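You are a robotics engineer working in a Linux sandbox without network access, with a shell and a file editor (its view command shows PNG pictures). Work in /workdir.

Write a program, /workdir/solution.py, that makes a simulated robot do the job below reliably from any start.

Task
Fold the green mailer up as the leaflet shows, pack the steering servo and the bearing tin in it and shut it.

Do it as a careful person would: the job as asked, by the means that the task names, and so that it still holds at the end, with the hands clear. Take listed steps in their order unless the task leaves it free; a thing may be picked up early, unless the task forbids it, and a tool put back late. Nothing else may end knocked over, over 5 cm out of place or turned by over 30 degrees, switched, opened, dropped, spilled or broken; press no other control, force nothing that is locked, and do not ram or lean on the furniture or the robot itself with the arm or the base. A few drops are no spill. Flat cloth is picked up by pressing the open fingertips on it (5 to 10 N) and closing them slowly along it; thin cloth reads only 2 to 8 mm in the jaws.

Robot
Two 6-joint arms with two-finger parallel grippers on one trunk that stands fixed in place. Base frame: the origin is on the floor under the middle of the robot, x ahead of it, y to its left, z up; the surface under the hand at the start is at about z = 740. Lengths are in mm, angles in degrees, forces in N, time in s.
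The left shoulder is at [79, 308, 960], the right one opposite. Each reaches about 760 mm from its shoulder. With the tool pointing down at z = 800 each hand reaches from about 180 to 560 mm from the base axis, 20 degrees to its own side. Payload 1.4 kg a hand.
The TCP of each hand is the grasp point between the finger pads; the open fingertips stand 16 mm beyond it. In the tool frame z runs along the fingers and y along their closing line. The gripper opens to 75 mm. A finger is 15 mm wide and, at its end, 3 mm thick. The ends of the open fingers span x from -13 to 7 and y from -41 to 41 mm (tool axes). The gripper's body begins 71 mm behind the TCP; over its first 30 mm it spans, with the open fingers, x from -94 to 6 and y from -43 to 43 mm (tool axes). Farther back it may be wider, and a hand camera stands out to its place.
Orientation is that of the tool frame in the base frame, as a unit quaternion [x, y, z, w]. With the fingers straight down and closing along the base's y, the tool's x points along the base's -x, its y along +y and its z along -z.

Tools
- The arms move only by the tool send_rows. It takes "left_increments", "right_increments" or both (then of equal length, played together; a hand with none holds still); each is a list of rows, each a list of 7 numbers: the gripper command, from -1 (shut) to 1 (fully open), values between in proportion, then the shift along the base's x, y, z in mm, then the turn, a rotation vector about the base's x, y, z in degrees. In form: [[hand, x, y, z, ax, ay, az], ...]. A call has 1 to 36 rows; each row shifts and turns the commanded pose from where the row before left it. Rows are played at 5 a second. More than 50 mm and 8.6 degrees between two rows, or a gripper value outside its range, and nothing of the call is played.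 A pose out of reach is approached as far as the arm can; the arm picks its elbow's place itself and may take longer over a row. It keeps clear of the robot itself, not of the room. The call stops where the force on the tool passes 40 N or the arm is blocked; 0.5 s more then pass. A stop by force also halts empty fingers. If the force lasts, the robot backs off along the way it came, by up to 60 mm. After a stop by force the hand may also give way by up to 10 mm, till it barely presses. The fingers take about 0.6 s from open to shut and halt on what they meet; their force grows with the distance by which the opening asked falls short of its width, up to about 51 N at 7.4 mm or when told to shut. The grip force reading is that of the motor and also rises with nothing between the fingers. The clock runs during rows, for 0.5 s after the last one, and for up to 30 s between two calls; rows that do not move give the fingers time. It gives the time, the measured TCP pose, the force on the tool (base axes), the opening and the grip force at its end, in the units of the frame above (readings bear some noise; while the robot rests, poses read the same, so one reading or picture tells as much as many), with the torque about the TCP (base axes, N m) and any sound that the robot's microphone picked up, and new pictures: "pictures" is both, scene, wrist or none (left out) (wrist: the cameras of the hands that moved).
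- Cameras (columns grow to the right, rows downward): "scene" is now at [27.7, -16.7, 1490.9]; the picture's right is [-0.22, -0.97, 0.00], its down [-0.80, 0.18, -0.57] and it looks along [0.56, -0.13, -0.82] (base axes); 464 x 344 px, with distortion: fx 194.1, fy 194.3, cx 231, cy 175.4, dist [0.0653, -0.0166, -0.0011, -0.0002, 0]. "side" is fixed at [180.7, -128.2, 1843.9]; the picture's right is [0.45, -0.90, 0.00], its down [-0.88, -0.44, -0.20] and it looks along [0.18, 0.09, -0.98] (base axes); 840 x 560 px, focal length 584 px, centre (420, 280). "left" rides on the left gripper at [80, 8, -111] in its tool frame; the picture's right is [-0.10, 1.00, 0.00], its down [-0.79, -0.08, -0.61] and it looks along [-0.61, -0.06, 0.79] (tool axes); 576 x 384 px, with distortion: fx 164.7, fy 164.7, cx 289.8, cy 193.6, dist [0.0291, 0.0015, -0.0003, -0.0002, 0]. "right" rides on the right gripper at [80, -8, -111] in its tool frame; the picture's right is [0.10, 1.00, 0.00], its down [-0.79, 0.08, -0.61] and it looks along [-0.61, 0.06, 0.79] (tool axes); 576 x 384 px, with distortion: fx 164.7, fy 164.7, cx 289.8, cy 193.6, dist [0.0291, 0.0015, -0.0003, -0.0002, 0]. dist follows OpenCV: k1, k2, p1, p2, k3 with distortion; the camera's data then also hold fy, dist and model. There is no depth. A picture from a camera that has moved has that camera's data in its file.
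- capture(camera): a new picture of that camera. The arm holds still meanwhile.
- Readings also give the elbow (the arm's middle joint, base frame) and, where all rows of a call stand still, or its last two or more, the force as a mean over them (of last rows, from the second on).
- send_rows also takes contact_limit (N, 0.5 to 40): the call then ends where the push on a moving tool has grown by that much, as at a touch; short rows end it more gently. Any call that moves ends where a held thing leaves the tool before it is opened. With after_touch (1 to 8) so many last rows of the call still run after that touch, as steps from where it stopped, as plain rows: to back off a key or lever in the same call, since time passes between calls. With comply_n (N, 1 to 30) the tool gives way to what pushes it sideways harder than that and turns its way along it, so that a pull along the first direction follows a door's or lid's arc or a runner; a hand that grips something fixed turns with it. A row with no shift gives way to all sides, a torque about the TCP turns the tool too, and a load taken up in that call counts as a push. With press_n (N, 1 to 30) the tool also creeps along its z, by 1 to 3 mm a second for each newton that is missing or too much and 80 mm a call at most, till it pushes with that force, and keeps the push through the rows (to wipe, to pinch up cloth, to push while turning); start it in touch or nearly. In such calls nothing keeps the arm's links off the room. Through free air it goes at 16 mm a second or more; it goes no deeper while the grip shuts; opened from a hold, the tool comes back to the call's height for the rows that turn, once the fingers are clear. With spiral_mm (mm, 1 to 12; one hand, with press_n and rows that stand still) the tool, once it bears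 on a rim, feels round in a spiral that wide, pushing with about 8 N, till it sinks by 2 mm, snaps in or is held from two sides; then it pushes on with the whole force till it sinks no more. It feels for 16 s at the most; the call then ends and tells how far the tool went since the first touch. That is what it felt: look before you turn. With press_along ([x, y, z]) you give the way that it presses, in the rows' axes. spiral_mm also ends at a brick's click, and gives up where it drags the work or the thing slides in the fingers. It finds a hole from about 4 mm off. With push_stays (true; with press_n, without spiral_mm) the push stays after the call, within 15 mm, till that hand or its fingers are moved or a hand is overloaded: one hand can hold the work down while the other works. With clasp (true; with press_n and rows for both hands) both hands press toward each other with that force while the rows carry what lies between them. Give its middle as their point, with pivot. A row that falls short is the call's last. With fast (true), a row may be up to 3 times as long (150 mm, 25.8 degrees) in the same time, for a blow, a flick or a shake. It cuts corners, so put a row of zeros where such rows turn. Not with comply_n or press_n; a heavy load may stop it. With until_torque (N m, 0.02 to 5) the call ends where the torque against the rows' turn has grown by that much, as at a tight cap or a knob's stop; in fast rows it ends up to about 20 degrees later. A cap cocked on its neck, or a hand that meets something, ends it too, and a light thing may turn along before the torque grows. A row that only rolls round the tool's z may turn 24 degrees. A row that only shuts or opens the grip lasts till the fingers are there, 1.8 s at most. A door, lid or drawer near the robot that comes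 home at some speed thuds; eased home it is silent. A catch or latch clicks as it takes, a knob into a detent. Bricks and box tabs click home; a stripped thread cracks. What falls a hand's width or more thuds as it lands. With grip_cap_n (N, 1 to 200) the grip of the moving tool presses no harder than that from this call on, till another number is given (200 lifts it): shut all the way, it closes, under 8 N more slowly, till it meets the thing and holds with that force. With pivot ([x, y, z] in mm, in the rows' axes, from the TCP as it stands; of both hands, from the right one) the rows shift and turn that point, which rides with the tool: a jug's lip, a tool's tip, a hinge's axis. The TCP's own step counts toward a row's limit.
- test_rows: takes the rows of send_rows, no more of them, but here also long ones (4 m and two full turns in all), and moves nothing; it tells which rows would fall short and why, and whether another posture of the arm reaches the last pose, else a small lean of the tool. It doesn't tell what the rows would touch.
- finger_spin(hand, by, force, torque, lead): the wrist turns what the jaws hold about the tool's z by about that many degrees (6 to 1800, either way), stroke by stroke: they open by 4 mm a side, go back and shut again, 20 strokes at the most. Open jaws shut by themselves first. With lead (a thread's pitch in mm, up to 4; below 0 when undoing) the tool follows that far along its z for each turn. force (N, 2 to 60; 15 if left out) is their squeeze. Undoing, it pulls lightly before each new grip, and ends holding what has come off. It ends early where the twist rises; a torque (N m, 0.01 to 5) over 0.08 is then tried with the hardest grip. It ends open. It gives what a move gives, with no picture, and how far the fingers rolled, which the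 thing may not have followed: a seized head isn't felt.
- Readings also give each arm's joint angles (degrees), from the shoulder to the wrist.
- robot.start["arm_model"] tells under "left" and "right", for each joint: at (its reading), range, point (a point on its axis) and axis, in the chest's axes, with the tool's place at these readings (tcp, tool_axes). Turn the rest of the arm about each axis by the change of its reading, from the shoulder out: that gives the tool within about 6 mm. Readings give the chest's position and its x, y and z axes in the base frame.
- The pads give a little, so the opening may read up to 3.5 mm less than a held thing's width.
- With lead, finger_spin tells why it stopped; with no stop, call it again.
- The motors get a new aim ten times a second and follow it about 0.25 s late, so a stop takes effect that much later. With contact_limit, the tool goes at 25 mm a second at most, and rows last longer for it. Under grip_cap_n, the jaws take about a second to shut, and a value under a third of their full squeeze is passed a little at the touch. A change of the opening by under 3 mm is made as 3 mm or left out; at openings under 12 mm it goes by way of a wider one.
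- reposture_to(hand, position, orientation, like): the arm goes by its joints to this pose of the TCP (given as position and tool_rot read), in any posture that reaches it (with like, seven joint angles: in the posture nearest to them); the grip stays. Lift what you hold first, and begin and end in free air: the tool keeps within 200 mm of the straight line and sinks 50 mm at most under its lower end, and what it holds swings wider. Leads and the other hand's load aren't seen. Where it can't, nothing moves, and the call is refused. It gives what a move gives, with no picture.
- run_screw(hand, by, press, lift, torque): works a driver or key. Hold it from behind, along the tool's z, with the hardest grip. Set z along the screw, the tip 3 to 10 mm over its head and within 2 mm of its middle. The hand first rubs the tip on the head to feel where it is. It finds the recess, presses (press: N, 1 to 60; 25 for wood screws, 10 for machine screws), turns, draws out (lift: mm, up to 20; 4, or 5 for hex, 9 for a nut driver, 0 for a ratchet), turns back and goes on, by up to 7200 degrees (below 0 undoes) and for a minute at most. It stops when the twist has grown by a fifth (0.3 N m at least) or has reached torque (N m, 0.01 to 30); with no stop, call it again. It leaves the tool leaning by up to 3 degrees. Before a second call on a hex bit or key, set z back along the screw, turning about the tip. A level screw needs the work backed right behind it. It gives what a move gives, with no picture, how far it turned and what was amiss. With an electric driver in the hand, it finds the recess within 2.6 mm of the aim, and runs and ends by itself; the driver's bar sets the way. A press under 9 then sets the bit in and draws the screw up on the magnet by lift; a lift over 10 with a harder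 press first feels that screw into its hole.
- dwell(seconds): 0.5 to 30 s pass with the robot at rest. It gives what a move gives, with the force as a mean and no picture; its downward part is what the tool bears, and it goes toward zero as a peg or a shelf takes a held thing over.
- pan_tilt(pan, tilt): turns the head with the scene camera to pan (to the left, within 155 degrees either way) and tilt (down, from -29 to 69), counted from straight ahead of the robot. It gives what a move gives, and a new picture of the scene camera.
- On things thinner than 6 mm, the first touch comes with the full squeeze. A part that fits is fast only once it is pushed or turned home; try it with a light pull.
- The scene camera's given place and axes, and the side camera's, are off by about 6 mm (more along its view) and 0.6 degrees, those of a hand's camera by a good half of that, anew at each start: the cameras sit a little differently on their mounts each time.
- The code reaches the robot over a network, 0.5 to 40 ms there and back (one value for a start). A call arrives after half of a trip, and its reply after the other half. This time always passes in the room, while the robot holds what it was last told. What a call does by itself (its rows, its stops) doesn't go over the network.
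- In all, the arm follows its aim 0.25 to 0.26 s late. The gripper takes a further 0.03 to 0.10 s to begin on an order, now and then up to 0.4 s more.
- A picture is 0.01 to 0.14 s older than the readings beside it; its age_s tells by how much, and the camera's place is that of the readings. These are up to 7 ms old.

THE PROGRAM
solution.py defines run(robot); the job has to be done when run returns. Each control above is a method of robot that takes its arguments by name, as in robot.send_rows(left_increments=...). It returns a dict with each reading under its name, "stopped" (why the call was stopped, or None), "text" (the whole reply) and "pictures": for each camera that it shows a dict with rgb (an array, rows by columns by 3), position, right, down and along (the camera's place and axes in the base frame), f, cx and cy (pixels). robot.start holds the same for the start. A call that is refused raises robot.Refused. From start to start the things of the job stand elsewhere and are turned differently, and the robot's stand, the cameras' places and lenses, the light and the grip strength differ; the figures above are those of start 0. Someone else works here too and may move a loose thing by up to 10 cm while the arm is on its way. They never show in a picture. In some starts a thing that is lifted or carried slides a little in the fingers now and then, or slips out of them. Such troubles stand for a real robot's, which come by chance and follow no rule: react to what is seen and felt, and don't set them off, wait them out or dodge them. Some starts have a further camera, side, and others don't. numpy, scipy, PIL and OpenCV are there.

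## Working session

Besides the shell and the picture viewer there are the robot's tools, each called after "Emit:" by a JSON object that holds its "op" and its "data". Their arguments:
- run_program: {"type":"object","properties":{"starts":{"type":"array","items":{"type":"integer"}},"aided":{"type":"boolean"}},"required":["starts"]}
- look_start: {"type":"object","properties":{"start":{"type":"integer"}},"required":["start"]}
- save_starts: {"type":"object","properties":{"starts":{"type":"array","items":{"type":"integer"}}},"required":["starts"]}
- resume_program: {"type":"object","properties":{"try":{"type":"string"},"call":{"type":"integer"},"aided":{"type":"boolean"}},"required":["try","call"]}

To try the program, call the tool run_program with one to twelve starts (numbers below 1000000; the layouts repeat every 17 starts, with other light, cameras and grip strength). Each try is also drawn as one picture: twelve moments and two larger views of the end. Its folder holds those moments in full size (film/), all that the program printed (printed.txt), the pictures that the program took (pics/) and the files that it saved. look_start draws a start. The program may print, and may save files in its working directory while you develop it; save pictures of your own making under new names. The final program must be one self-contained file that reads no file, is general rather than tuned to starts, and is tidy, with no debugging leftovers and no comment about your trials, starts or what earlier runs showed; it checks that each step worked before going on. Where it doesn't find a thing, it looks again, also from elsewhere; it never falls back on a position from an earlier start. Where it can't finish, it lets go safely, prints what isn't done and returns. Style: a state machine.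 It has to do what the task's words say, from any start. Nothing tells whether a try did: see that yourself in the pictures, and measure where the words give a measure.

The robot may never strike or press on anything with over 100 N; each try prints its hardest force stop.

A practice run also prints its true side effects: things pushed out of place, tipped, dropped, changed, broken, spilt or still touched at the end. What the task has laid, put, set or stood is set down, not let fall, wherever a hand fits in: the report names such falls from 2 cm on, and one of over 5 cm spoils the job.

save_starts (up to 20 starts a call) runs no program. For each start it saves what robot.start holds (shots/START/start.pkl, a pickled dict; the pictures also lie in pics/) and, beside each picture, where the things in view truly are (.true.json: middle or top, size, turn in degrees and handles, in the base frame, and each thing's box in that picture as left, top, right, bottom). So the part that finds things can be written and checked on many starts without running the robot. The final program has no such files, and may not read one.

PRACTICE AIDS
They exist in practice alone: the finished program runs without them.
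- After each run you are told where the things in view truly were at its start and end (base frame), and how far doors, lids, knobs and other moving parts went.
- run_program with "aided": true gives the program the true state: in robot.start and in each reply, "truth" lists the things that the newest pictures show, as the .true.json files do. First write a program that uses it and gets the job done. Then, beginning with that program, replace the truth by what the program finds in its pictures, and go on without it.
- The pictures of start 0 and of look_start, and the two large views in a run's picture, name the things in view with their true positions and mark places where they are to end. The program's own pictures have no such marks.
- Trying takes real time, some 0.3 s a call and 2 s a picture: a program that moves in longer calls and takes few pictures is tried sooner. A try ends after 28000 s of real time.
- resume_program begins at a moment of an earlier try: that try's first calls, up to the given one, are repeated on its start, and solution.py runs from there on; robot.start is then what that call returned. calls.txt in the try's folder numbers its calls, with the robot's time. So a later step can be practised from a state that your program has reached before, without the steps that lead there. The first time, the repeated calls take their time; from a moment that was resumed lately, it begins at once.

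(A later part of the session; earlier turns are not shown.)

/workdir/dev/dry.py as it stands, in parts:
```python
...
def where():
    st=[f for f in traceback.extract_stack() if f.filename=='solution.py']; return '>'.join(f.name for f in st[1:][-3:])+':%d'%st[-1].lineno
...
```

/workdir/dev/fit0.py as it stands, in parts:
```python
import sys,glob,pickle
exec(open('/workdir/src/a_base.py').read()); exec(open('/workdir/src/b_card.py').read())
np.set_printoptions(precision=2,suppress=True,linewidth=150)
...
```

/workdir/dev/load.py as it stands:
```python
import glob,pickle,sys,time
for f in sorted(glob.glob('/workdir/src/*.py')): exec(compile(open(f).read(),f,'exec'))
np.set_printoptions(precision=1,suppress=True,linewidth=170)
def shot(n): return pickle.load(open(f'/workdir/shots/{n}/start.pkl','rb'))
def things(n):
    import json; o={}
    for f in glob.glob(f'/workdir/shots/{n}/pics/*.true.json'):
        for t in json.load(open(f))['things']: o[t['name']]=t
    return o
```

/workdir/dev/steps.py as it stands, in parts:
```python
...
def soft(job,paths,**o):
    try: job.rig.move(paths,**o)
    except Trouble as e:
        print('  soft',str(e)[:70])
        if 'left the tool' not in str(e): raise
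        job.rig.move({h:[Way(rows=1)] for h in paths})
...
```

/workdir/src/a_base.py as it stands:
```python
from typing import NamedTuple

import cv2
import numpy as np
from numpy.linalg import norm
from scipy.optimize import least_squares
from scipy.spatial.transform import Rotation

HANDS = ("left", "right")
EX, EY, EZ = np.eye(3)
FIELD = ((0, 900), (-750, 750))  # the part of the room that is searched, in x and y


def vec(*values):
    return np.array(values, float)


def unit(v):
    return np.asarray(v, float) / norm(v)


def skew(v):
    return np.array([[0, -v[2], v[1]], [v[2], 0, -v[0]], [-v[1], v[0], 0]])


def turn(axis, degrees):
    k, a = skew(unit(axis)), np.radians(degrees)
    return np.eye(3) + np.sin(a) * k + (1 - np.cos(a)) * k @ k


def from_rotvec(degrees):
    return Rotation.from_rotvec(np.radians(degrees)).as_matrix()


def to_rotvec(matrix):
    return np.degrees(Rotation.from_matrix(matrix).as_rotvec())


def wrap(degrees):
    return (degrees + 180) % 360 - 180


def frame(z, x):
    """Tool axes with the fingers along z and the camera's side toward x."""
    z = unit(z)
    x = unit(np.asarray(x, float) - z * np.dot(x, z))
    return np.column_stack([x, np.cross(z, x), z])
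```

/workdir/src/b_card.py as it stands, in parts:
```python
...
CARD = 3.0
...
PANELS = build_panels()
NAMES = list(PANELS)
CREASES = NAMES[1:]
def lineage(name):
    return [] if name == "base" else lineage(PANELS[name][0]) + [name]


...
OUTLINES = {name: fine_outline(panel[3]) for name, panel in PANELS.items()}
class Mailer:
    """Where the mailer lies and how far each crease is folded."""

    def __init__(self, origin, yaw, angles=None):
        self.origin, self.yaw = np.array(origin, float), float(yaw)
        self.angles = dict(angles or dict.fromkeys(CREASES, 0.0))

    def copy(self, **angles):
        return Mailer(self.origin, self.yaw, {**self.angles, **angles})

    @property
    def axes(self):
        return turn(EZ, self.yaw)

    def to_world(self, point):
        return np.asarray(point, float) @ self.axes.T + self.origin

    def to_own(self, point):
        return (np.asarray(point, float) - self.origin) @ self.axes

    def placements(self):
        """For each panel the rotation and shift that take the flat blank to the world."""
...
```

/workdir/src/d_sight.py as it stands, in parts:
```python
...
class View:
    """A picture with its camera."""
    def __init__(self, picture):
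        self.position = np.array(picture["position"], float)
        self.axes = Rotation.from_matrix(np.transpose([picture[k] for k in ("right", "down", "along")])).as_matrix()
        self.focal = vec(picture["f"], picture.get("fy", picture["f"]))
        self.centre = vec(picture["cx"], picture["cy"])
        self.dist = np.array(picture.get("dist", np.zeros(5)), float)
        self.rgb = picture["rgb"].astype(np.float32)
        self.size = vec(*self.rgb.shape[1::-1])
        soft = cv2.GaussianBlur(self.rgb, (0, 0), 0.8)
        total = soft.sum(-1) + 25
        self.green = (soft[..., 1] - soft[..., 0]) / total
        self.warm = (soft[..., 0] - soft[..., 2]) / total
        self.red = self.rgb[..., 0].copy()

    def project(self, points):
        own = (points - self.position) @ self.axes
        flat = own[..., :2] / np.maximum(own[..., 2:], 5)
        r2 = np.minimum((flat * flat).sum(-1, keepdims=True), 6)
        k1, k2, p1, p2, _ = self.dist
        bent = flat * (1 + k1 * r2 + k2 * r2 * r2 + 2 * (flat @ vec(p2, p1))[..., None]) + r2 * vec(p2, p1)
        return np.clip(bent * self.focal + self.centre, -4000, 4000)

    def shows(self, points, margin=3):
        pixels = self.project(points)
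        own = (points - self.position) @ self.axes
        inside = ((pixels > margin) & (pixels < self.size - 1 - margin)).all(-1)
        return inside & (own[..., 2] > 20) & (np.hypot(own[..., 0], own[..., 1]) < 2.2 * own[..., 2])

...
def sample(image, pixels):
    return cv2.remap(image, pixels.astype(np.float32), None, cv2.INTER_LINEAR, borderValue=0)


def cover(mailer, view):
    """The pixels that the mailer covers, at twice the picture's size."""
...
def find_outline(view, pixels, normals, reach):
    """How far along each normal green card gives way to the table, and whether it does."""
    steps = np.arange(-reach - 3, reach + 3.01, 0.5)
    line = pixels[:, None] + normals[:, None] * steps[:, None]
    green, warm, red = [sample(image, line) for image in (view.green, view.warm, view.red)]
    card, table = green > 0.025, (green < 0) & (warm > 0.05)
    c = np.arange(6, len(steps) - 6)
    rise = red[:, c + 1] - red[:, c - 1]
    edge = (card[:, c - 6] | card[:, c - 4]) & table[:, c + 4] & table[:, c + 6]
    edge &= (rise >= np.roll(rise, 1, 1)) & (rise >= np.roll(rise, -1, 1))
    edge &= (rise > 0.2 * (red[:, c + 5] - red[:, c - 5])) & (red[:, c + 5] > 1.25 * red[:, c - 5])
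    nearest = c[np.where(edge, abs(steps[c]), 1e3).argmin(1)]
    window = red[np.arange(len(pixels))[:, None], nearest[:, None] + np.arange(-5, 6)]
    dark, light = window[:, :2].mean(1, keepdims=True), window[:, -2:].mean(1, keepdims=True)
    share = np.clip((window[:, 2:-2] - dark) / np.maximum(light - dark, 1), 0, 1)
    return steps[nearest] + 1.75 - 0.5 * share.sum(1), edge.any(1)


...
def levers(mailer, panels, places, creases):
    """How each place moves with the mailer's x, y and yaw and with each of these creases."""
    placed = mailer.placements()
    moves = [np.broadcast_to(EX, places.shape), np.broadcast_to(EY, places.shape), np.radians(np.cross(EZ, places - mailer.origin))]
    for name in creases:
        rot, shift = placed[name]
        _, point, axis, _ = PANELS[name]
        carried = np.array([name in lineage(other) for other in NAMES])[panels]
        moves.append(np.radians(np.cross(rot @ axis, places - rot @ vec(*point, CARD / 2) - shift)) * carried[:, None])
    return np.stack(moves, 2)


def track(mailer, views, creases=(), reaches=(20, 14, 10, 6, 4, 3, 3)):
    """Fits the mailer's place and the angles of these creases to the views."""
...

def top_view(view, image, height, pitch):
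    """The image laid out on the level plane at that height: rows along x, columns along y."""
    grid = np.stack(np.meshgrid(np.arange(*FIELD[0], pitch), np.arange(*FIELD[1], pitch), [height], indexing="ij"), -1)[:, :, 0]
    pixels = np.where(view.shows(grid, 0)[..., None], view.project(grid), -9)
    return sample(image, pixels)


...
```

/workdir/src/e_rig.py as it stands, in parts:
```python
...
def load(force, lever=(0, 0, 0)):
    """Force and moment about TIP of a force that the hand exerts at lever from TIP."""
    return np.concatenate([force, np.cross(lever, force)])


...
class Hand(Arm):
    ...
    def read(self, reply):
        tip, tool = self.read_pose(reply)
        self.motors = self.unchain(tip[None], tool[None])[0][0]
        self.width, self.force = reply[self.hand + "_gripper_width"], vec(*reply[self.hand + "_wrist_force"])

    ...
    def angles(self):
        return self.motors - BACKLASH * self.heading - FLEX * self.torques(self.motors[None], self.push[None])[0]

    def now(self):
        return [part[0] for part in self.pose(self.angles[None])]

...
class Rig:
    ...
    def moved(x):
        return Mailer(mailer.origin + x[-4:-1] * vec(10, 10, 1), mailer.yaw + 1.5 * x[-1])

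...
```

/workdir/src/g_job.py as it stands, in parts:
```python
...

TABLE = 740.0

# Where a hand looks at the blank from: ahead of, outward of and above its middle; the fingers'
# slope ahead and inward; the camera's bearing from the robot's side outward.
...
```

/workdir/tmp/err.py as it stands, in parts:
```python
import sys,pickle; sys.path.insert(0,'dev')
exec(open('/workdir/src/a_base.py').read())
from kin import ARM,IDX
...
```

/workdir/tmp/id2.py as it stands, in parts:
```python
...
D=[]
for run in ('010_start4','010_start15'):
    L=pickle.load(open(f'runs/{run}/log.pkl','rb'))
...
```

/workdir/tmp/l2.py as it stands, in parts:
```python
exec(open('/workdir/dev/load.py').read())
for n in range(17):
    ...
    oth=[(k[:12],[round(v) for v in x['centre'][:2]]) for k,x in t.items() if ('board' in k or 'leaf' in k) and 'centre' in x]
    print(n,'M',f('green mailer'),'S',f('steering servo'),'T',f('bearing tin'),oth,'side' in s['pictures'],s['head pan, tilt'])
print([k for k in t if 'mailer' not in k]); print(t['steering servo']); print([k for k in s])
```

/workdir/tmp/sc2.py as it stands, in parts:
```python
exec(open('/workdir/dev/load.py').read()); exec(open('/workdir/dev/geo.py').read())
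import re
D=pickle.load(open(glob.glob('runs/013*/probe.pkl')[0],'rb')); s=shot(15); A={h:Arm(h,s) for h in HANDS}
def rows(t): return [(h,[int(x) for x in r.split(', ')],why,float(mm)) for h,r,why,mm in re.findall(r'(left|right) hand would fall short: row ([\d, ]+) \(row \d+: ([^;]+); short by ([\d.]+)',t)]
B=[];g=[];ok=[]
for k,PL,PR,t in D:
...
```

View /workdir/tmp/a.png

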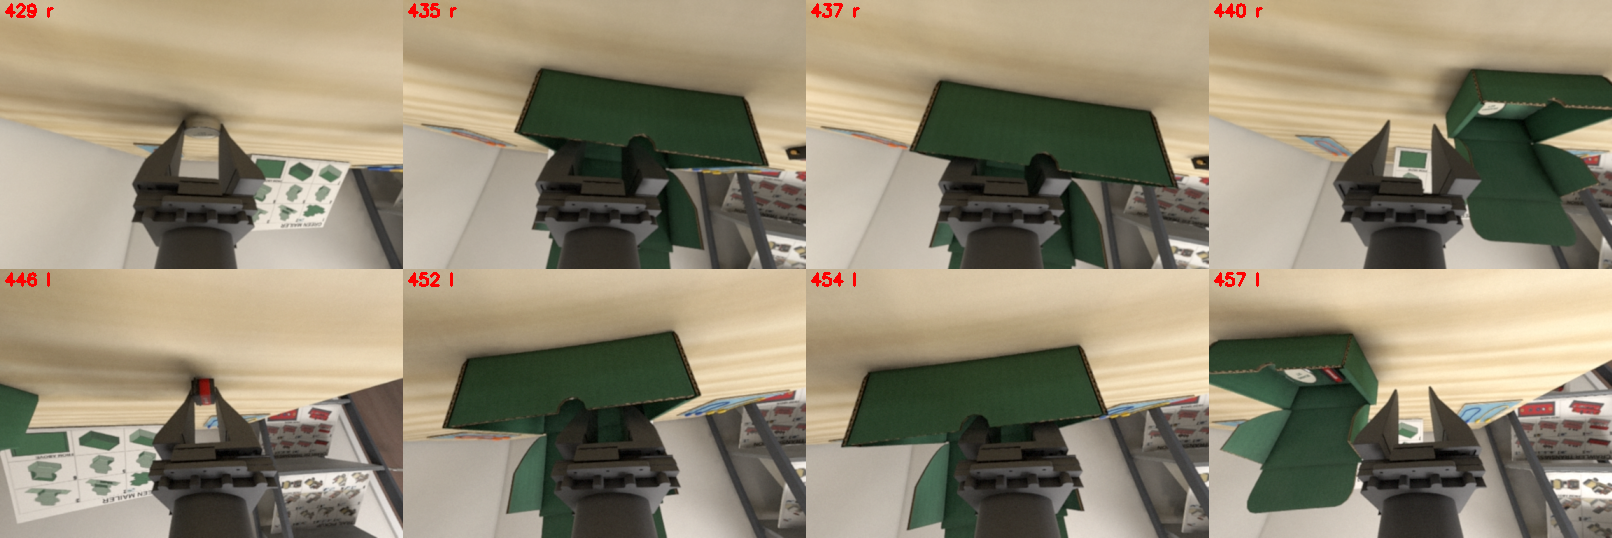

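```bash
cd /workdir && cat > tmp/t4.py <<'E'
exec(open('/workdir/dev/load.py').read())
ims={'steering servo':[],'bearing tin':[]}
for d in ('010_start4','010_start15','012_start15'):
    L=pickle.load(open('/workdir/runs/%s/log.pkl'%d,'rb')); T=things(int(d.split('start')[1]))
    for l in L:
        for cam,p in l['r'].get('pictures',{}).items():
            if cam in('left','right'):
                v=View(p)
                for k in ims:
                    c=np.array(T[k]['centre'])
                    if v.shows(c,45): ims[k].append((norm(c-v.position),v.project(c),p['rgb']))
out=[]
for k,l in ims.items():
    l.sort(key=lambda a:a[0]); row=[]
    for dist,px,rgb in l[:5]:
        im=cv2.resize(cv2.getRectSubPix(rgb,(80,80),tuple(map(float,px))),None,fx=3.5,fy=3.5,interpolation=cv2.INTER_CUBIC)[...,::-1].copy(); cv2.putText(im,'%d'%dist,(4,16),0,.6,(0,0,255),2); row.append(im)
    out.append(np.hstack(row+[0*row[0]]*(5-len(row))))
for k in ims:
    row=[]
    for n in range(17):
        s=shot(n); T=things(n)
        if 'side' in s['pictures'] and len(row)<5:
            v=View(s['pictures']['side']); px=v.project(np.array(T[k]['centre']))
            row.append(cv2.resize(cv2.getRectSubPix(s['pictures']['side']['rgb'],(56,56),tuple(map(float,px))),None,fx=5,fy=5,interpolation=cv2.INTER_CUBIC)[...,::-1])
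    out.append(np.hstack(row))
cv2.imwrite('/workdir/tmp/a.png',np.vstack(out))
E
python3 tmp/t4.py
```

```text
(no output)
```

View /workdir/tmp/a.png

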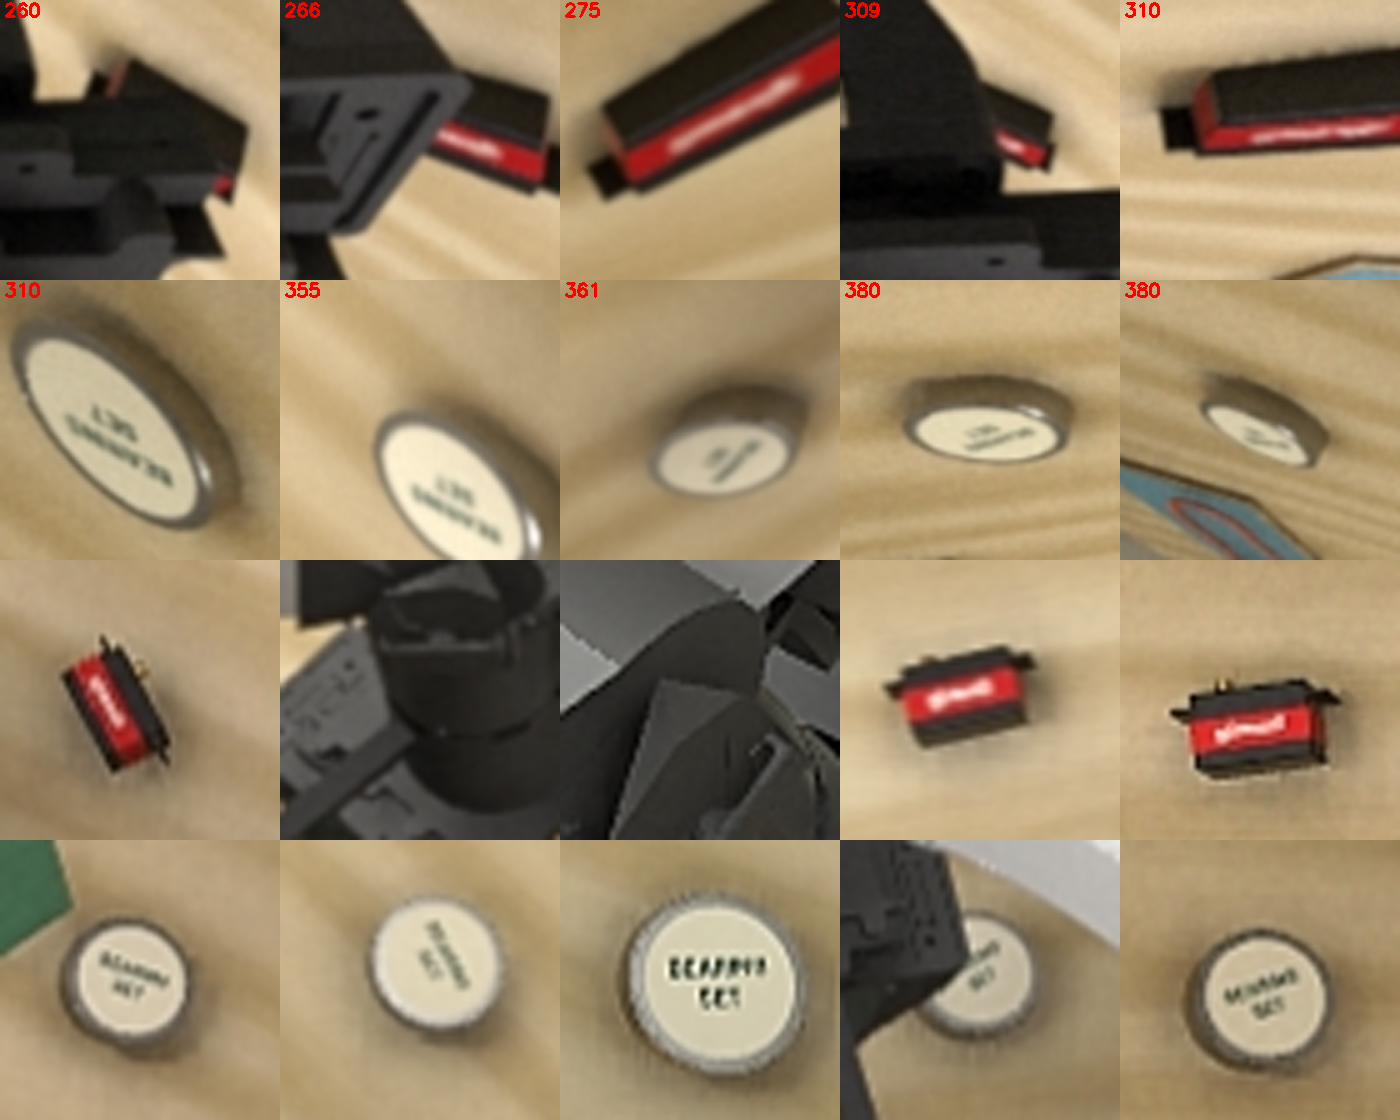

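```bash
cd /workdir && df -h . | tail -1 && ls runs/052_start15/pics | head -8 && ls runs/052_start15/pics | wc -l && mkdir -p old && cp -r src dev old/ && python3 - <<'E'
import re
p='/workdir/src/a_base.py'; s=open(p).read()
s=s.replace("from typing import NamedTuple\n","import re\nfrom collections import Counter\nfrom typing import NamedTuple\n")
s=s.replace('FIELD = ((0, 900), (-750, 750))  # the part of the room that is searched, in x and y\n','TABLE = 740.0\nFIELD = ((0, 900), (-750, 750))  # the part of the room that is searched, in x and y\n')
s=s.rstrip('\n')+'''


def posture(side, inward, ahead, bearing):
    """Tool axes for the left (side 1) or right (side -1) hand.

    The fingers lean inward and ahead from straight down; the camera bears from the robot's side outward."""
    z = unit([np.tan(np.radians(ahead)), -side * np.tan(np.radians(inward)), -1])
    x = turn(EZ, -side * bearing) @ -EX
    return frame(z, x - (x @ z) / (1 - z[2]) * (z - EZ))


'''
open(p,'w').write(s)
p='/workdir/src/b_card.py'; s=open(p).read()
s=s.rstrip('\n')+'''

    def point(self, panel, x, y, z=0):
        """Where a point of the flat blank is now."""
        rot, shift = self.placements()[panel]
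        return rot @ vec(x, y, z) + shift

    def normal(self, panel):
        """The way that a panel's inner face looks."""
        return self.placements()[panel][0][:, 2]

    def crease(self, name):
        """A point on the crease and the axis that it folds about."""
        parent, point, axis, _ = PANELS[name]
        rot, shift = self.placements()[parent]
        return rot @ vec(*point, CARD / 2) + shift, rot @ axis

    def outlines(self):
        return [(OUTLINES[name] + CARD / 2 * EZ) @ rot.T + shift for name, (rot, shift) in self.placements().items()]


'''
s=s.replace('''    @property
    def axes(self):''','''    def moved(self, x, y, yaw):
        return Mailer(self.origin + vec(x, y, 0), self.yaw + yaw, self.angles)

    @property
    def axes(self):''')
open(p,'w').write(s)
E
cat > tmp/t5.py <<'E'
exec(open('/workdir/dev/load.py').read())
# colour statistics: card and boards, G-B
for n in range(0,17,2):
    s=shot(n); T=things(n); m=Mailer([*T['green mailer']['centre'][:2],740],T['green mailer']['yaw']); out=''
    for cam in('scene','left','right'):
        v=View(s['pictures'][cam]); soft=cv2.GaussianBlur(v.rgb,(0,0),.8); gb=(soft[...,1]-soft[...,2])/(soft.sum(-1)+25)
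        mask=(cv2.erode(cover(m,v),np.ones((15,15)))[::2,::2]>0)&(v.green>.025)
        blue=(v.green>.025)&~(cv2.dilate(cover(m,v),np.ones((25,25)))[::2,::2]>0)
        f=lambda a:str(np.round(np.percentile(a,[2,50,98])*100)) if len(a)>30 else '-'
        out+=' %s card gr%s gb%s other gb%s'%(cam[0],f(v.green[mask]),f(gb[mask]),f(gb[blue]))
    print(n,out)
E
python3 tmp/t5.py
```

```text
/dev/vda        252G  2.4G   79G   3% /
552_right.json
552_right.png
554_right.json
554_right.png
556_right.json
556_right.png
558_right.json
558_right.png
36
0  s card gr[ 8. 12. 13.] gb[ 9. 10. 10.] other gb[-8. -0. 13.] l card gr[ 5. 10. 12.] gb[ 9. 10. 11.] other gb[-8.  9. 13.] r card gr[ 5. 12. 13.] gb[ 9. 10. 11.] other gb[-12.   5.  13.]
2  s card gr[ 6. 13. 14.] gb[ 8. 11. 11.] other gb[-2.  6. 13.] l card gr[ 5. 12. 14.] gb[ 9. 11. 11.] other gb[-5. -0. 13.] r card gr[ 4. 12. 14.] gb[ 9. 11. 12.] other gb[-9.  1. 14.]
4  s card gr[ 5. 12. 13.] gb[ 8. 12. 13.] other gb[ 8. 12. 15.] l card gr[ 5. 12. 14.] gb[10. 12. 12.] other gb[-1.  2. 13.] r card gr[ 6. 13. 14.] gb[10. 12. 13.] other gb[-6.  1. 14.]
6  s card gr[10. 14. 15.] gb[ 9.  9. 10.] other gb[-8.  4. 12.] l card gr[10. 13. 14.] gb[ 9. 10. 10.] other gb[-8.  5. 13.] r card gr[ 5. 13. 14.] gb[ 9. 10. 11.] other gb[-10.   6.  12.]
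8  s card gr[ 8. 11. 13.] gb[11. 12. 13.] other gb[-7.  2. 15.] l card gr[ 8. 13. 14.] gb[10. 11. 11.] other gb[-7.  6. 14.] r card gr[ 5. 11. 12.] gb[10. 12. 12.] other gb[-6.  1. 14.]
10  s card gr[ 8. 14. 15.] gb[ 7.  9. 10.] other gb[-7.  4. 12.] l card gr[ 5. 12. 13.] gb[10. 11. 12.] other gb[-1. 11. 15.] r card gr[ 4. 13. 15.] gb[ 9. 11. 12.] other gb[-13.  -0.  12.]
12  s card gr[ 9. 13. 14.] gb[7. 8. 8.] other gb[-9.  2. 11.] l card gr[ 6. 14. 15.] gb[6. 7. 8.] other gb[-6.  2. 11.] r card gr[10. 13. 14.] gb[7. 8. 8.] other gb[-12.   3.  11.]
14  s card gr[ 5. 12. 13.] gb[ 7. 10. 11.] other gb[-6.  0. 13.] l card gr[ 5.  9. 11.] gb[10. 11. 12.] other gb[-10.  -1.  14.] r card gr[ 8. 12. 13.] gb[ 9. 10. 11.] other gb[-12.  -1.  13.]
16  s card gr[ 6. 12. 14.] gb[ 6. 10. 11.] other gb[-9. -1. 12.] l card gr[ 9. 11. 12.] gb[12. 13. 13.] other gb[-6.  1. 15.] r card gr[10. 13. 14.] gb[10. 11. 11.] other gb[-10.   1.  13.]
```

```bash
cd /workdir && python3 - <<'E'
p='/workdir/src/d_sight.py'; s=open(p).read()
s=s.replace('''        soft = cv2.GaussianBlur(self.rgb, (0, 0), 0.8)
        total = soft.sum(-1) + 25
        self.green = (soft[..., 1] - soft[..., 0]) / total
        self.warm = (soft[..., 0] - soft[..., 2]) / total
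        self.red = self.rgb[..., 0].copy()
''','''        red, green, blue = cv2.split(cv2.GaussianBlur(self.rgb, (0, 0), 0.8))
        total = red + green + blue + 25
        self.red, self.light = self.rgb[..., 0].copy(), green
        self.green, self.warm = (green - np.maximum(red, blue)) / total, (red - blue) / total
        woody = (self.green < 0) & (self.warm > 0.05) & (total > 200)
        self.wood_warm, self.wood_light = [np.median(a[woody]) if woody.any() else 1 for a in (self.warm, green)]
        self.card = self.green > 0.025
        self.wood = (abs(self.green + 0.06) < 0.06) & (self.warm > 0.6 * self.wood_warm) & (green > 0.35 * self.wood_light)
        bright = green > 0.45 * self.wood_light
        self.evidence = np.select([self.card, self.wood, bright], [1, -1, -0.5], -0.1).astype(np.float32)
''')
s=s.replace('''    """How far along each normal green card gives way to the table, and whether it does."""''','''    """How far along each normal green card gives way to something lighter, and whether it does."""''')
s=s.replace('''    green, warm, red = [sample(image, line) for image in (view.green, view.warm, view.red)]
    card, table = green > 0.025, (green < 0) & (warm > 0.05)
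''','''    evidence, red = sample(view.evidence, line), sample(view.red, line)
    card, table = evidence > 0.5, evidence < -0.4
''')
s=s.replace('''    placed = mailer.placements()
    moves = [''','''    moves = [''')
s=s.replace('''        rot, shift = placed[name]
        _, point, axis, _ = PANELS[name]
        carried = np.array([name in lineage(other) for other in NAMES])[panels]
        moves.append(np.radians(np.cross(rot @ axis, places - rot @ vec(*point, CARD / 2) - shift)) * carried[:, None])
''','''        point, axis = mailer.crease(name)
        carried = np.array([name in lineage(other) for other in NAMES])[panels]
        moves.append(np.radians(np.cross(axis, places - point)) * carried[:, None])
''')
i=s.index('def top_view(')
s=s[:i]+'''def agreement(mailer, views):
    """Square millimetres of card that the views show where this mailer would be, less what they show else."""
    outlines, total = mailer.outlines(), 0
    points, cuts = np.vstack(outlines), np.cumsum([len(outline) for outline in outlines])[:-1]
    for view in views:
        mask = np.zeros(view.evidence.shape, np.uint8)
        for polygon in np.split(np.round(view.project(points) * 8).astype(np.int32), cuts):
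            cv2.fillPoly(mask, [polygon], 1, shift=3)
        depth = max((mailer.origin - view.position) @ view.axes[:, 2], 0.7 * norm(mailer.origin - view.position))
        total += cv2.mean(view.evidence, mask)[0] * cv2.countNonZero(mask) * (depth / view.focal[0]) ** 2
    return total


def search_place(mailer, views):
    """Shifts and turns the mailer, by ever smaller steps, while it agrees better with the views."""
    score = agreement(mailer, views)
    for step in (32, 16, 8, 4, 2):
        for _ in range(12):
            options = [mailer.moved(*(sign * step * e)) for e in np.diag([1, 1, 0.4]) for sign in (1, -1)]
            scores = [agreement(option, views) for option in options]
            if max(scores) <= score:
                break
            mailer, score = options[np.argmax(scores)], max(scores)
    return mailer


def search_creases(mailer, views):
    """Tries each crease at every angle. It keeps its angle unless another agrees clearly better."""
    expected = mailer.angles
    for name in CREASES * 2:
        options = [mailer] + [mailer.copy(**{name: angle}) for angle in range(0, 150, 6)]
        mailer = max(options, key=lambda m: agreement(m, views) - 40 * abs(m.angles[name] - expected[name]) ** 0.5)
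    return mailer


def recognise(guesses, views):
    """The mailer as the views show it, starting from the best of these guesses at its creases."""
    found = [search_place(search_creases(search_place(guess, views), views), views) for guess in guesses]
    scores = [agreement(mailer, views) - 200 * rank for rank, mailer in enumerate(found)]
    return track(found[np.argmax(scores)], views, CREASES, (8, 6, 4, 3, 3))


def share_seen(mailer, views):
    """Of what the views show where the mailer is meant to be, how much is card rather than table."""
    masks = [cv2.erode(cover(mailer, view), np.ones((5, 5)))[::2, ::2] > 0 for view in views]
    card = sum(view.card[mask].sum() for view, mask in zip(views, masks))
    return card / (card + sum(view.wood[mask].sum() for view, mask in zip(views, masks)) + 50)


def top_view(view, image, grid):
    """The image laid out on a level grid of places."""
    return sample(image.astype(np.float32), np.where(view.shows(grid, 0)[..., None], view.project(grid), -9))


def level_grid(xs, ys, height, pitch):
    return np.stack(np.meshgrid(np.arange(*xs, pitch), np.arange(*ys, pitch), [height], indexing="ij"), -1)[:, :, 0]


def stencil(outlines, pitch, half):
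    """A square grid, half cells from its middle to each side, that is 1 within the outlines."""
    shape = np.zeros((2 * half + 1,) * 2, np.uint8)
    for outline in outlines:
        cv2.fillPoly(shape, [np.round((outline[:, 1::-1] / pitch + half) * 8).astype(np.int32)], 1, shift=3)
    return shape


def find_blank(view):
    """The flat blank's rough place, and how well it matches, up to 1."""
    pitch, half = 5, 62
    grid = level_grid(*FIELD, TABLE + CARD, pitch)
    plan = np.pad(top_view(view, 1.0 * view.card - view.wood, grid), half)
    best = (-np.inf,)
    for yaw in range(-180, 180, 3):
        shape = stencil(Mailer([0, 0, 0], yaw).outlines(), pitch, half)
        pattern = (2.0 * shape - cv2.dilate(shape, np.ones((7, 7)))).astype(np.float32)
        _, score, _, (column, row) = cv2.minMaxLoc(cv2.matchTemplate(plan, pattern, cv2.TM_CCORR))
        best = max(best, (score / abs(pattern).sum(), yaw, row, column))
    score, yaw, row, column = best
    return Mailer(grid[row, column] - CARD * EZ, yaw), score


class Table:
    """Where the table's top is free: from near to far in its middle, and by how much around each place."""

    def __init__(self, view, mailer, things):
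        pitch = 5
        self.grid = level_grid(*FIELD, TABLE, pitch)
        blank = cv2.dilate(cover(mailer, view), np.ones((13, 13)))[::2, ::2] > 0
        free = top_view(view, view.wood | blank, self.grid) > 0.5
        for thing in things:
            free |= norm((self.grid - thing.place)[..., :2], axis=2) < 55
        free = cv2.medianBlur(free.astype(np.uint8), 5)
        self.room = cv2.distanceTransform(free, cv2.DIST_L2, 3) * pitch
        xs, taken = self.grid[:, 0, 0], free[:, abs(self.grid[0, :, 1]) < 180].mean(1) < 0.9
        middle = mailer.origin[0] + 70
        self.near, self.far = xs[taken & (xs < middle)].max(initial=0), xs[taken & (xs > middle)].min(initial=xs[-1])


class Thing:
    """A thing to be packed. Its solid is given by points around its middle, lying with its length along x."""

    def __init__(self, name, solid, width, round_):
        self.name, self.solid, self.width, self.round = name, np.array(solid, float), width, round_
        self.place, self.yaw = None, 0.0

    def marks(self, view):
        """Two maps of the picture: where it looks like the thing, and where it shows the thing's own sign."""
        if self.round:
            pale = np.clip((0.85 - view.warm / view.wood_warm) / 0.25, 0, 1) * ~view.card
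            return pale * (view.light > 0.3 * view.wood_light), pale * (view.light > 0.5 * view.wood_light)
        dark = np.clip((0.7 - view.light / view.wood_light) / 0.25, 0, 1) * ~view.card
        return dark, (view.green < -0.13) & (view.warm > 0.15)

    def find(self, view, around, span, pitch):
        """Looks for the thing within span of a place. Gives how well it matches, its place and its yaw."""
        half, middle = int(56 / pitch), vec(*around[:2], TABLE + self.solid[:, 2].mean())
        grid = level_grid(middle[0] + vec(-span, span), middle[1] + vec(-span, span), middle[2], pitch)
        like, sign, ground = [np.pad(top_view(view, image, grid), half) for image in (*self.marks(view), view.wood | view.card)]
        best = (-np.inf,)
        for yaw in [0] if self.round else range(0, 180, 4):
            rays = self.solid @ turn(EZ, yaw).T + vec(*middle[:2], TABLE) - view.position
            shadow = (view.position + rays * (middle - view.position)[2] / rays[:, 2:] - middle)[:, :2]
            inside = stencil([cv2.convexHull(shadow.astype(np.float32))[:, 0]], pitch, half)
            away = cv2.distanceTransform(1 - inside, cv2.DIST_L2, 3) * pitch
            rim, ring = (away > 0) & (away < 10), (away > 14) & (away < 26)
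            means = [cv2.matchTemplate(image, (zone / zone.sum()).astype(np.float32), cv2.TM_CCORR)
                     for image, zone in ((like, inside), (like, rim), (sign, inside), (ground, ring))]
            match = (means[0] - means[1]) * np.minimum(means[2] / 0.08, 1) * np.minimum(means[3] + 0.2, 1)
            _, score, _, (column, row) = cv2.minMaxLoc(match)
            best = max(best, (score, yaw, row, column))
        score, yaw, row, column = best
        return score, vec(*grid[row, column, :2], TABLE), yaw


def things_to_pack():
    servo = [(x, y, z) for x in (-21, 21) for y in (-14, 14) for z in (0, 20)]
    tin = [(23 * np.cos(a), 23 * np.sin(a), 16) for a in np.radians(range(0, 360, 15))]
    return [Thing("steering servo", servo, 30, False), Thing("bearing tin", tin, 47, True)]


'''
open(p,'w').write(s)
E
cat > tmp/t6.py <<'E'
exec(open('/workdir/dev/load.py').read())
for n in range(17):
    s=shot(n); T=things(n); v=View(s['pictures']['scene']); t0=time.time()
    m,sc=find_blank(v); t=T['green mailer']; out='%2d blank %.2f %s %.0f'%(n,sc,(m.origin-t['centre'])[:2],m.yaw-t['yaw'])
    th=things_to_pack()
    for x in th:
        sc,p,yaw=x.find(v,vec(420,0),650,4); sc2,p,yaw=x.find(v,p,30,2); x.place=p
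        out+=' | %.2f %.2f %s %.0f'%(sc,sc2,(p-T[x.name]['centre'])[:2],(yaw-T[x.name]['yaw']+90)%180-90)
    tb=Table(v,m,th); print(out,tb.near,tb.far,'%.1fs'%(time.time()-t0))
E
python3 tmp/t6.py
```

```text
 0 blank 0.89 [-8.  0.] 0 | 0.66 0.19 [-7. -2.] -15 | 0.44 0.20 [336. 822.] 86 195.0 730.0 0.7s
 1 blank 0.82 [-2.  6.] 0 | 0.49 0.17 [-2. -2.] -7 | 0.58 0.20 [164. 766.] -68 175.0 455.0 0.7s
 2 blank 0.85 [7. 3.] 0 | 0.35 0.12 [5. 4.] -16 | 0.45 0.17 [331. 493.] 66 515.0 525.0 0.6s
 3 blank 0.89 [ 4. -1.] 0 | 0.51 0.12 [0. 1.] -27 | 0.42 0.16 [259. 420.] 71 185.0 540.0 0.6s
 4 blank 0.74 [ 2. -6.] -1 | 0.26 0.16 [303. 362.] 84 | 0.48 0.16 [-10. 223.] 70 255.0 505.0 0.7s
 5 blank 0.73 [-5.  2.] 0 | 0.58 0.14 [-4.  4.] 20 | 0.43 0.19 [555. 566.] -67 175.0 420.0 0.6s
 6 blank 0.94 [ 9. -6.] 0 | 0.66 0.16 [  9. -10.] -33 | 0.77 0.19 [ 7. -6.] -85 260.0 760.0 0.6s
 7 blank 0.91 [0. 0.] 0 | 0.49 0.14 [0. 2.] -16 | 0.44 0.16 [296. 518.] 78 525.0 535.0 0.6s
 8 blank 0.89 [-7.  1.] 0 | 0.58 0.13 [-4.  0.] 23 | 0.52 0.18 [334. -97.] -84 185.0 700.0 0.6s
 9 blank 0.80 [-14. -12.] 0 | 0.68 0.16 [-11. -12.] -23 | 0.45 0.15 [-47. 240.] -56 240.0 555.0 0.6s
10 blank 0.88 [7. 6.] 1 | 0.44 0.11 [ 0. 10.] -37 | 0.49 0.15 [-66. 181.] -73 300.0 815.0 0.6s
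11 blank 0.90 [0. 5.] 1 | 0.53 0.13 [2. 6.] 30 | 0.43 0.19 [302. 255.] 84 195.0 730.0 0.6s
12 blank 0.92 [9. 5.] 0 | 0.54 0.14 [13.  9.] -32 | 0.76 0.18 [5. 2.] 75 305.0 785.0 0.7s
13 blank 0.81 [-4. -3.] 0 | 0.45 0.20 [-12. -18.] -24 | 0.39 0.19 [ 159. -122.] -60 80.0 570.0 0.7s
14 blank 0.79 [-4.  6.] 1 | 0.41 0.13 [-1.  8.] -22 | 0.46 0.17 [322. 489.] -83 180.0 555.0 0.9s
15 blank 0.86 [-4. 14.] 1 | 0.30 0.18 [1. 9.] -17 | 0.52 0.17 [-9. 30.] 74 195.0 550.0 1.1s
16 blank 0.74 [-6. -3.] -1 | 0.42 0.14 [-5. -7.] -18 | 0.48 0.17 [261. 217.] 58 180.0 595.0 0.9s
```

```bash
cd /workdir && python3 - <<'E'
p='/workdir/src/d_sight.py'; s=open(p).read()
s=s.replace('''        grid = level_grid(middle[0] + vec(-span, span), middle[1] + vec(-span, span), middle[2], pitch)
        like, sign, ground = [np.pad(top_view(view, image, grid), half) for image in (*self.marks(view), view.wood | view.card)]
''','''        across = vec(-1, 1) * (span + half * pitch)
        grid = level_grid(middle[0] + across, middle[1] + across, middle[2], pitch)
        like, sign, ground = [top_view(view, image, grid) for image in (*self.marks(view), view.wood | view.card)]
''')
s=s.replace("np.minimum(means[3] + 0.2, 1)","np.minimum(means[3] + 0.1, 1) ** 3")
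s=s.replace("vec(*grid[row, column, :2], TABLE), yaw","vec(*grid[row + half, column + half, :2], TABLE), yaw")
open(p,'w').write(s)
E
python3 tmp/t6.py; cat > tmp/t7.py <<'E'
exec(open('/workdir/dev/load.py').read())
ims=[]
for n in (0,1,8,10,11,15):
    v=View(shot(n)['pictures']['scene']); g=level_grid(*FIELD,745,4); th=things_to_pack()
    a=top_view(v,v.rgb,g)[::-1,::-1,::-1]
    b=np.dstack([top_view(v,th[1].marks(v)[0],g),top_view(v,v.card,g)*.6+top_view(v,v.wood,g)*.25,top_view(v,th[0].marks(v)[0],g)*.6+top_view(v,v.wood,g)*.25])[::-1,::-1]*255
    ims.append(np.hstack([a,b]).astype('uint8'))
cv2.imwrite('/workdir/tmp/a.png',np.vstack([np.hstack(ims[i:i+2]) for i in (0,2,4)]))
E
python3 tmp/t7.py
```

```text
 0 blank 0.89 [-8.  0.] 0 | 0.66 0.69 [-7. -2.] -7 | 0.39 0.38 [272. 446.] 86 195.0 730.0 0.8s
 1 blank 0.82 [-2.  6.] 0 | 0.40 0.43 [-8.  8.] 1 | 0.58 0.59 [170. 760.] -68 175.0 455.0 0.9s
 2 blank 0.85 [7. 3.] 0 | 0.35 0.38 [3. 2.] -16 | 0.36 0.33 [319. 487.] 66 515.0 525.0 0.7s
 3 blank 0.89 [ 4. -1.] 0 | 0.51 0.51 [0. 1.] -15 | 0.32 0.31 [139. 172.] 71 185.0 545.0 0.8s
 4 blank 0.74 [ 2. -6.] -1 | 0.13 0.12 [1. 0.] 24 | 0.42 0.42 [-22. 229.] 70 255.0 505.0 0.8s
 5 blank 0.73 [-5.  2.] 0 | 0.58 0.58 [-4.  4.] 0 | 0.37 0.38 [569. 576.] -67 175.0 420.0 0.8s
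 6 blank 0.94 [ 9. -6.] 0 | 0.66 0.68 [  7. -10.] -9 | 0.77 0.80 [ 7. -6.] -85 260.0 760.0 0.9s
 7 blank 0.91 [0. 0.] 0 | 0.49 0.49 [-4. -2.] -12 | 0.34 0.32 [282. 508.] 78 525.0 535.0 0.9s
 8 blank 0.89 [-7.  1.] 0 | 0.58 0.58 [-6.  0.] -1 | 0.52 0.55 [ 344. -107.] -84 185.0 700.0 0.8s
 9 blank 0.80 [-14. -12.] 0 | 0.68 0.67 [-13. -12.] 13 | 0.34 0.35 [ 25. 890.] -56 240.0 555.0 0.7s
10 blank 0.88 [7. 6.] 1 | 0.44 0.43 [-2.  4.] 19 | 0.39 0.39 [-70. 177.] -73 300.0 815.0 0.9s
11 blank 0.90 [0. 5.] 1 | 0.53 0.50 [-2.  2.] 14 | 0.40 0.40 [292. 257.] 84 195.0 730.0 0.8s
12 blank 0.92 [9. 5.] 0 | 0.35 0.33 [11.  7.] -28 | 0.76 0.78 [5. 2.] 75 305.0 785.0 0.8s
13 blank 0.81 [-4. -3.] 0 | 0.45 0.47 [ -8. -18.] -28 | 0.38 0.40 [-453.  792.] -60 80.0 570.0 0.8s
14 blank 0.79 [-4.  6.] 1 | 0.41 0.44 [-3.  6.] -14 | 0.38 0.39 [248. 277.] -83 180.0 555.0 0.8s
15 blank 0.86 [-4. 14.] 1 | 0.14 0.15 [-11.  11.] -49 | 0.52 0.56 [-9. 22.] 74 195.0 550.0 1.0s
16 blank 0.74 [-6. -3.] -1 | 0.42 0.47 [-7. -9.] -14 | 0.35 0.33 [253. 221.] 58 180.0 595.0 1.0s
```

View /workdir/tmp/a.png

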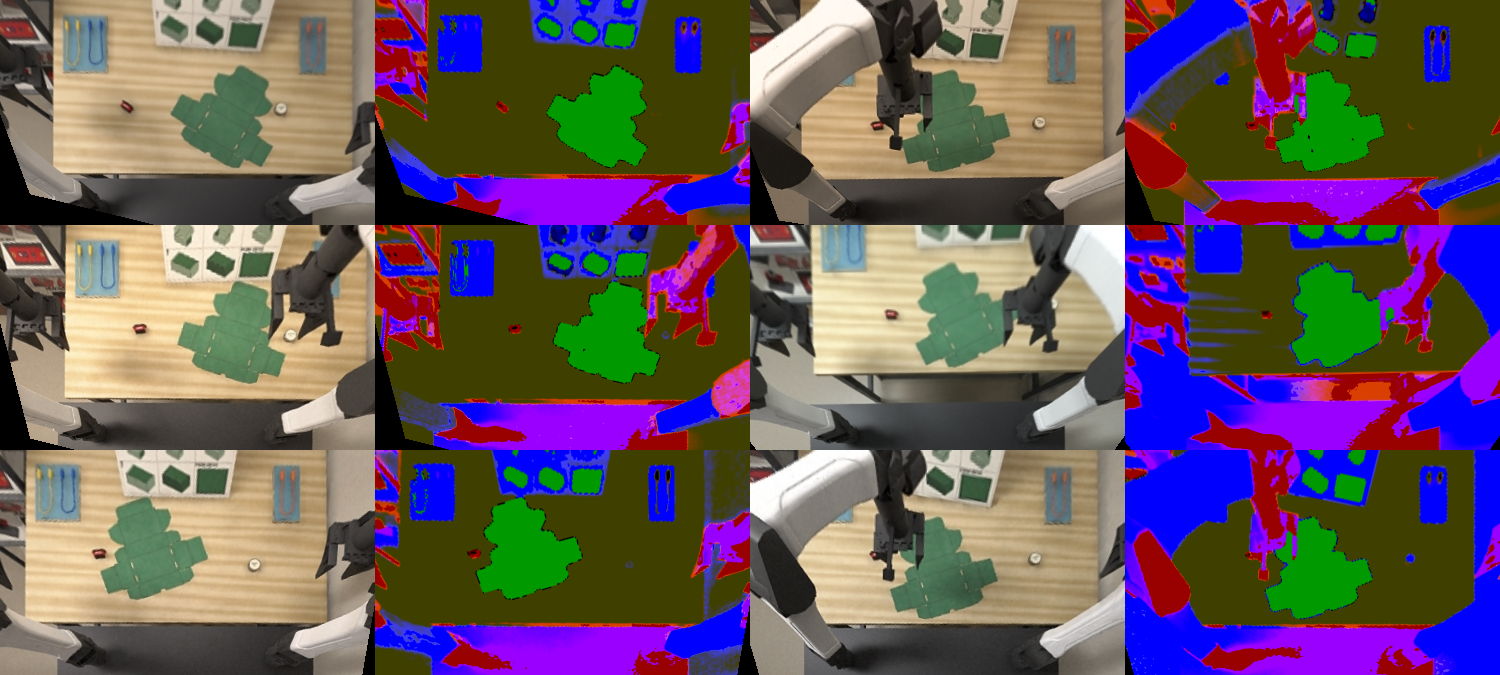

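```bash
cd /workdir && python3 - <<'E'
p='/workdir/src/d_sight.py'; s=open(p).read()
s=s.replace('''        woody = (self.green < 0) & (self.warm > 0.05) & (total > 200)
        self.wood_warm, self.wood_light = [np.median(a[woody]) if woody.any() else 1 for a in (self.warm, green)]
        self.card = self.green > 0.025
        self.wood = (abs(self.green + 0.06) < 0.06) & (self.warm > 0.6 * self.wood_warm) & (green > 0.35 * self.wood_light)
        bright = green > 0.45 * self.wood_light
        self.evidence = np.select([self.card, self.wood, bright], [1, -1, -0.5], -0.1).astype(np.float32)
''','''        woody = (self.green < 0) & (self.warm > 0.06) & (total > 200)
        spots = level_grid((320, 580), (-500, 500), TABLE, 10)
        columns, rows = self.project(spots[self.shows(spots)]).astype(int).T
        wood = np.transpose([self.warm[rows, columns], green[rows, columns]])[woody[rows, columns]]
        wood_warm, wood_light = np.median(wood, 0) if len(wood) else (0.13, 170)
        self.pallor, self.light = wood_warm - self.warm, green / wood_light  # both against the table's wood
        self.card = self.green > 0.025
        self.wood = (abs(self.green + 0.06) < 0.06) & (self.pallor < 0.045) & (self.light > 0.35)
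        self.evidence = np.select([self.card, self.wood, self.light > 0.45], [1, -1, -0.5], -0.1).astype(np.float32)
''')
s=s.replace("self.red, self.light = self.rgb[..., 0].copy(), green","self.red = self.rgb[..., 0].copy()")
s=s.replace('''            pale = np.clip((0.85 - view.warm / view.wood_warm) / 0.25, 0, 1) * ~view.card
            return pale * (view.light > 0.3 * view.wood_light), pale * (view.light > 0.5 * view.wood_light)
        dark = np.clip((0.7 - view.light / view.wood_light) / 0.25, 0, 1) * ~view.card
''','''            pale = np.clip((view.pallor - 0.02) / 0.03, 0, 1) * ~view.card
            return pale * (view.light > 0.3), pale * (view.light > 0.5)
        dark = np.clip((0.7 - view.light) / 0.25, 0, 1) * ~view.card
''')
open(p,'w').write(s)
E
python3 tmp/t6.py; python3 tmp/t7.py
```

```text
 0 blank 0.89 [-8.  0.] 0 | 0.72 0.76 [-7. -2.] -7 | 0.71 0.77 [-8.  4.] 86 200.0 710.0 0.7s
 1 blank 0.84 [-2.  6.] 0 | 0.36 0.39 [-12.   8.] -43 | 0.68 0.73 [2. 6.] -68 180.0 440.0 0.7s
 2 blank 0.84 [7. 3.] 0 | 0.42 0.46 [3. 2.] -12 | 0.71 0.77 [ 7. -3.] 66 515.0 525.0 0.7s
 3 blank 0.89 [ 4. -1.] 0 | 0.64 0.68 [ 0. -1.] -3 | 0.72 0.79 [ 3. -4.] 71 190.0 540.0 0.7s
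 4 blank 0.73 [ 7. -1.] -1 | 0.10 0.11 [-7. -2.] -68 | 0.41 0.41 [-20. 229.] 70 255.0 495.0 0.7s
 5 blank 0.73 [-5.  7.] 0 | 0.66 0.69 [-4.  4.] 0 | 0.68 0.74 [-3.  2.] -67 180.0 415.0 0.9s
 6 blank 0.94 [ 9. -6.] 0 | 0.69 0.72 [  7. -10.] -9 | 0.69 0.74 [ 7. -6.] -85 260.0 760.0 0.8s
 7 blank 0.90 [0. 0.] 0 | 0.56 0.58 [-4. -2.] -12 | 0.30 0.31 [-182.  832.] 78 525.0 535.0 0.8s
 8 blank 0.88 [-7.  1.] 0 | 0.72 0.73 [-6.  0.] -1 | 0.72 0.77 [-8.  3.] -84 200.0 680.0 0.7s
 9 blank 0.79 [ -9. -12.] 0 | 0.72 0.71 [-13. -12.] -11 | 0.71 0.77 [-13.  -8.] -56 245.0 560.0 0.8s
10 blank 0.88 [7. 6.] 1 | 0.63 0.62 [-4.  6.] -9 | 0.33 0.29 [268. 265.] -73 305.0 820.0 0.7s
11 blank 0.89 [0. 5.] 1 | 0.69 0.69 [-2.  4.] -2 | 0.75 0.80 [-2.  9.] 84 200.0 715.0 0.8s
12 blank 0.93 [9. 5.] 0 | 0.61 0.60 [13.  7.] -4 | 0.74 0.78 [5. 2.] 75 305.0 785.0 0.8s
13 blank 0.81 [-4. -3.] 0 | 0.42 0.45 [ -8. -18.] -28 | 0.67 0.73 [-1. -6.] -60 180.0 515.0 0.8s
14 blank 0.78 [-4.  6.] 1 | 0.47 0.53 [-3.  6.] -14 | 0.58 0.61 [-4. 11.] -83 185.0 555.0 0.7s
15 blank 0.86 [-4. 14.] 1 | 0.16 0.16 [-3. 19.] 55 | 0.65 0.70 [-7. 22.] 74 200.0 550.0 0.7s
16 blank 0.74 [-6. -3.] -1 | 0.54 0.61 [-7. -9.] -6 | 0.75 0.81 [-7. -7.] 58 185.0 580.0 0.7s
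```

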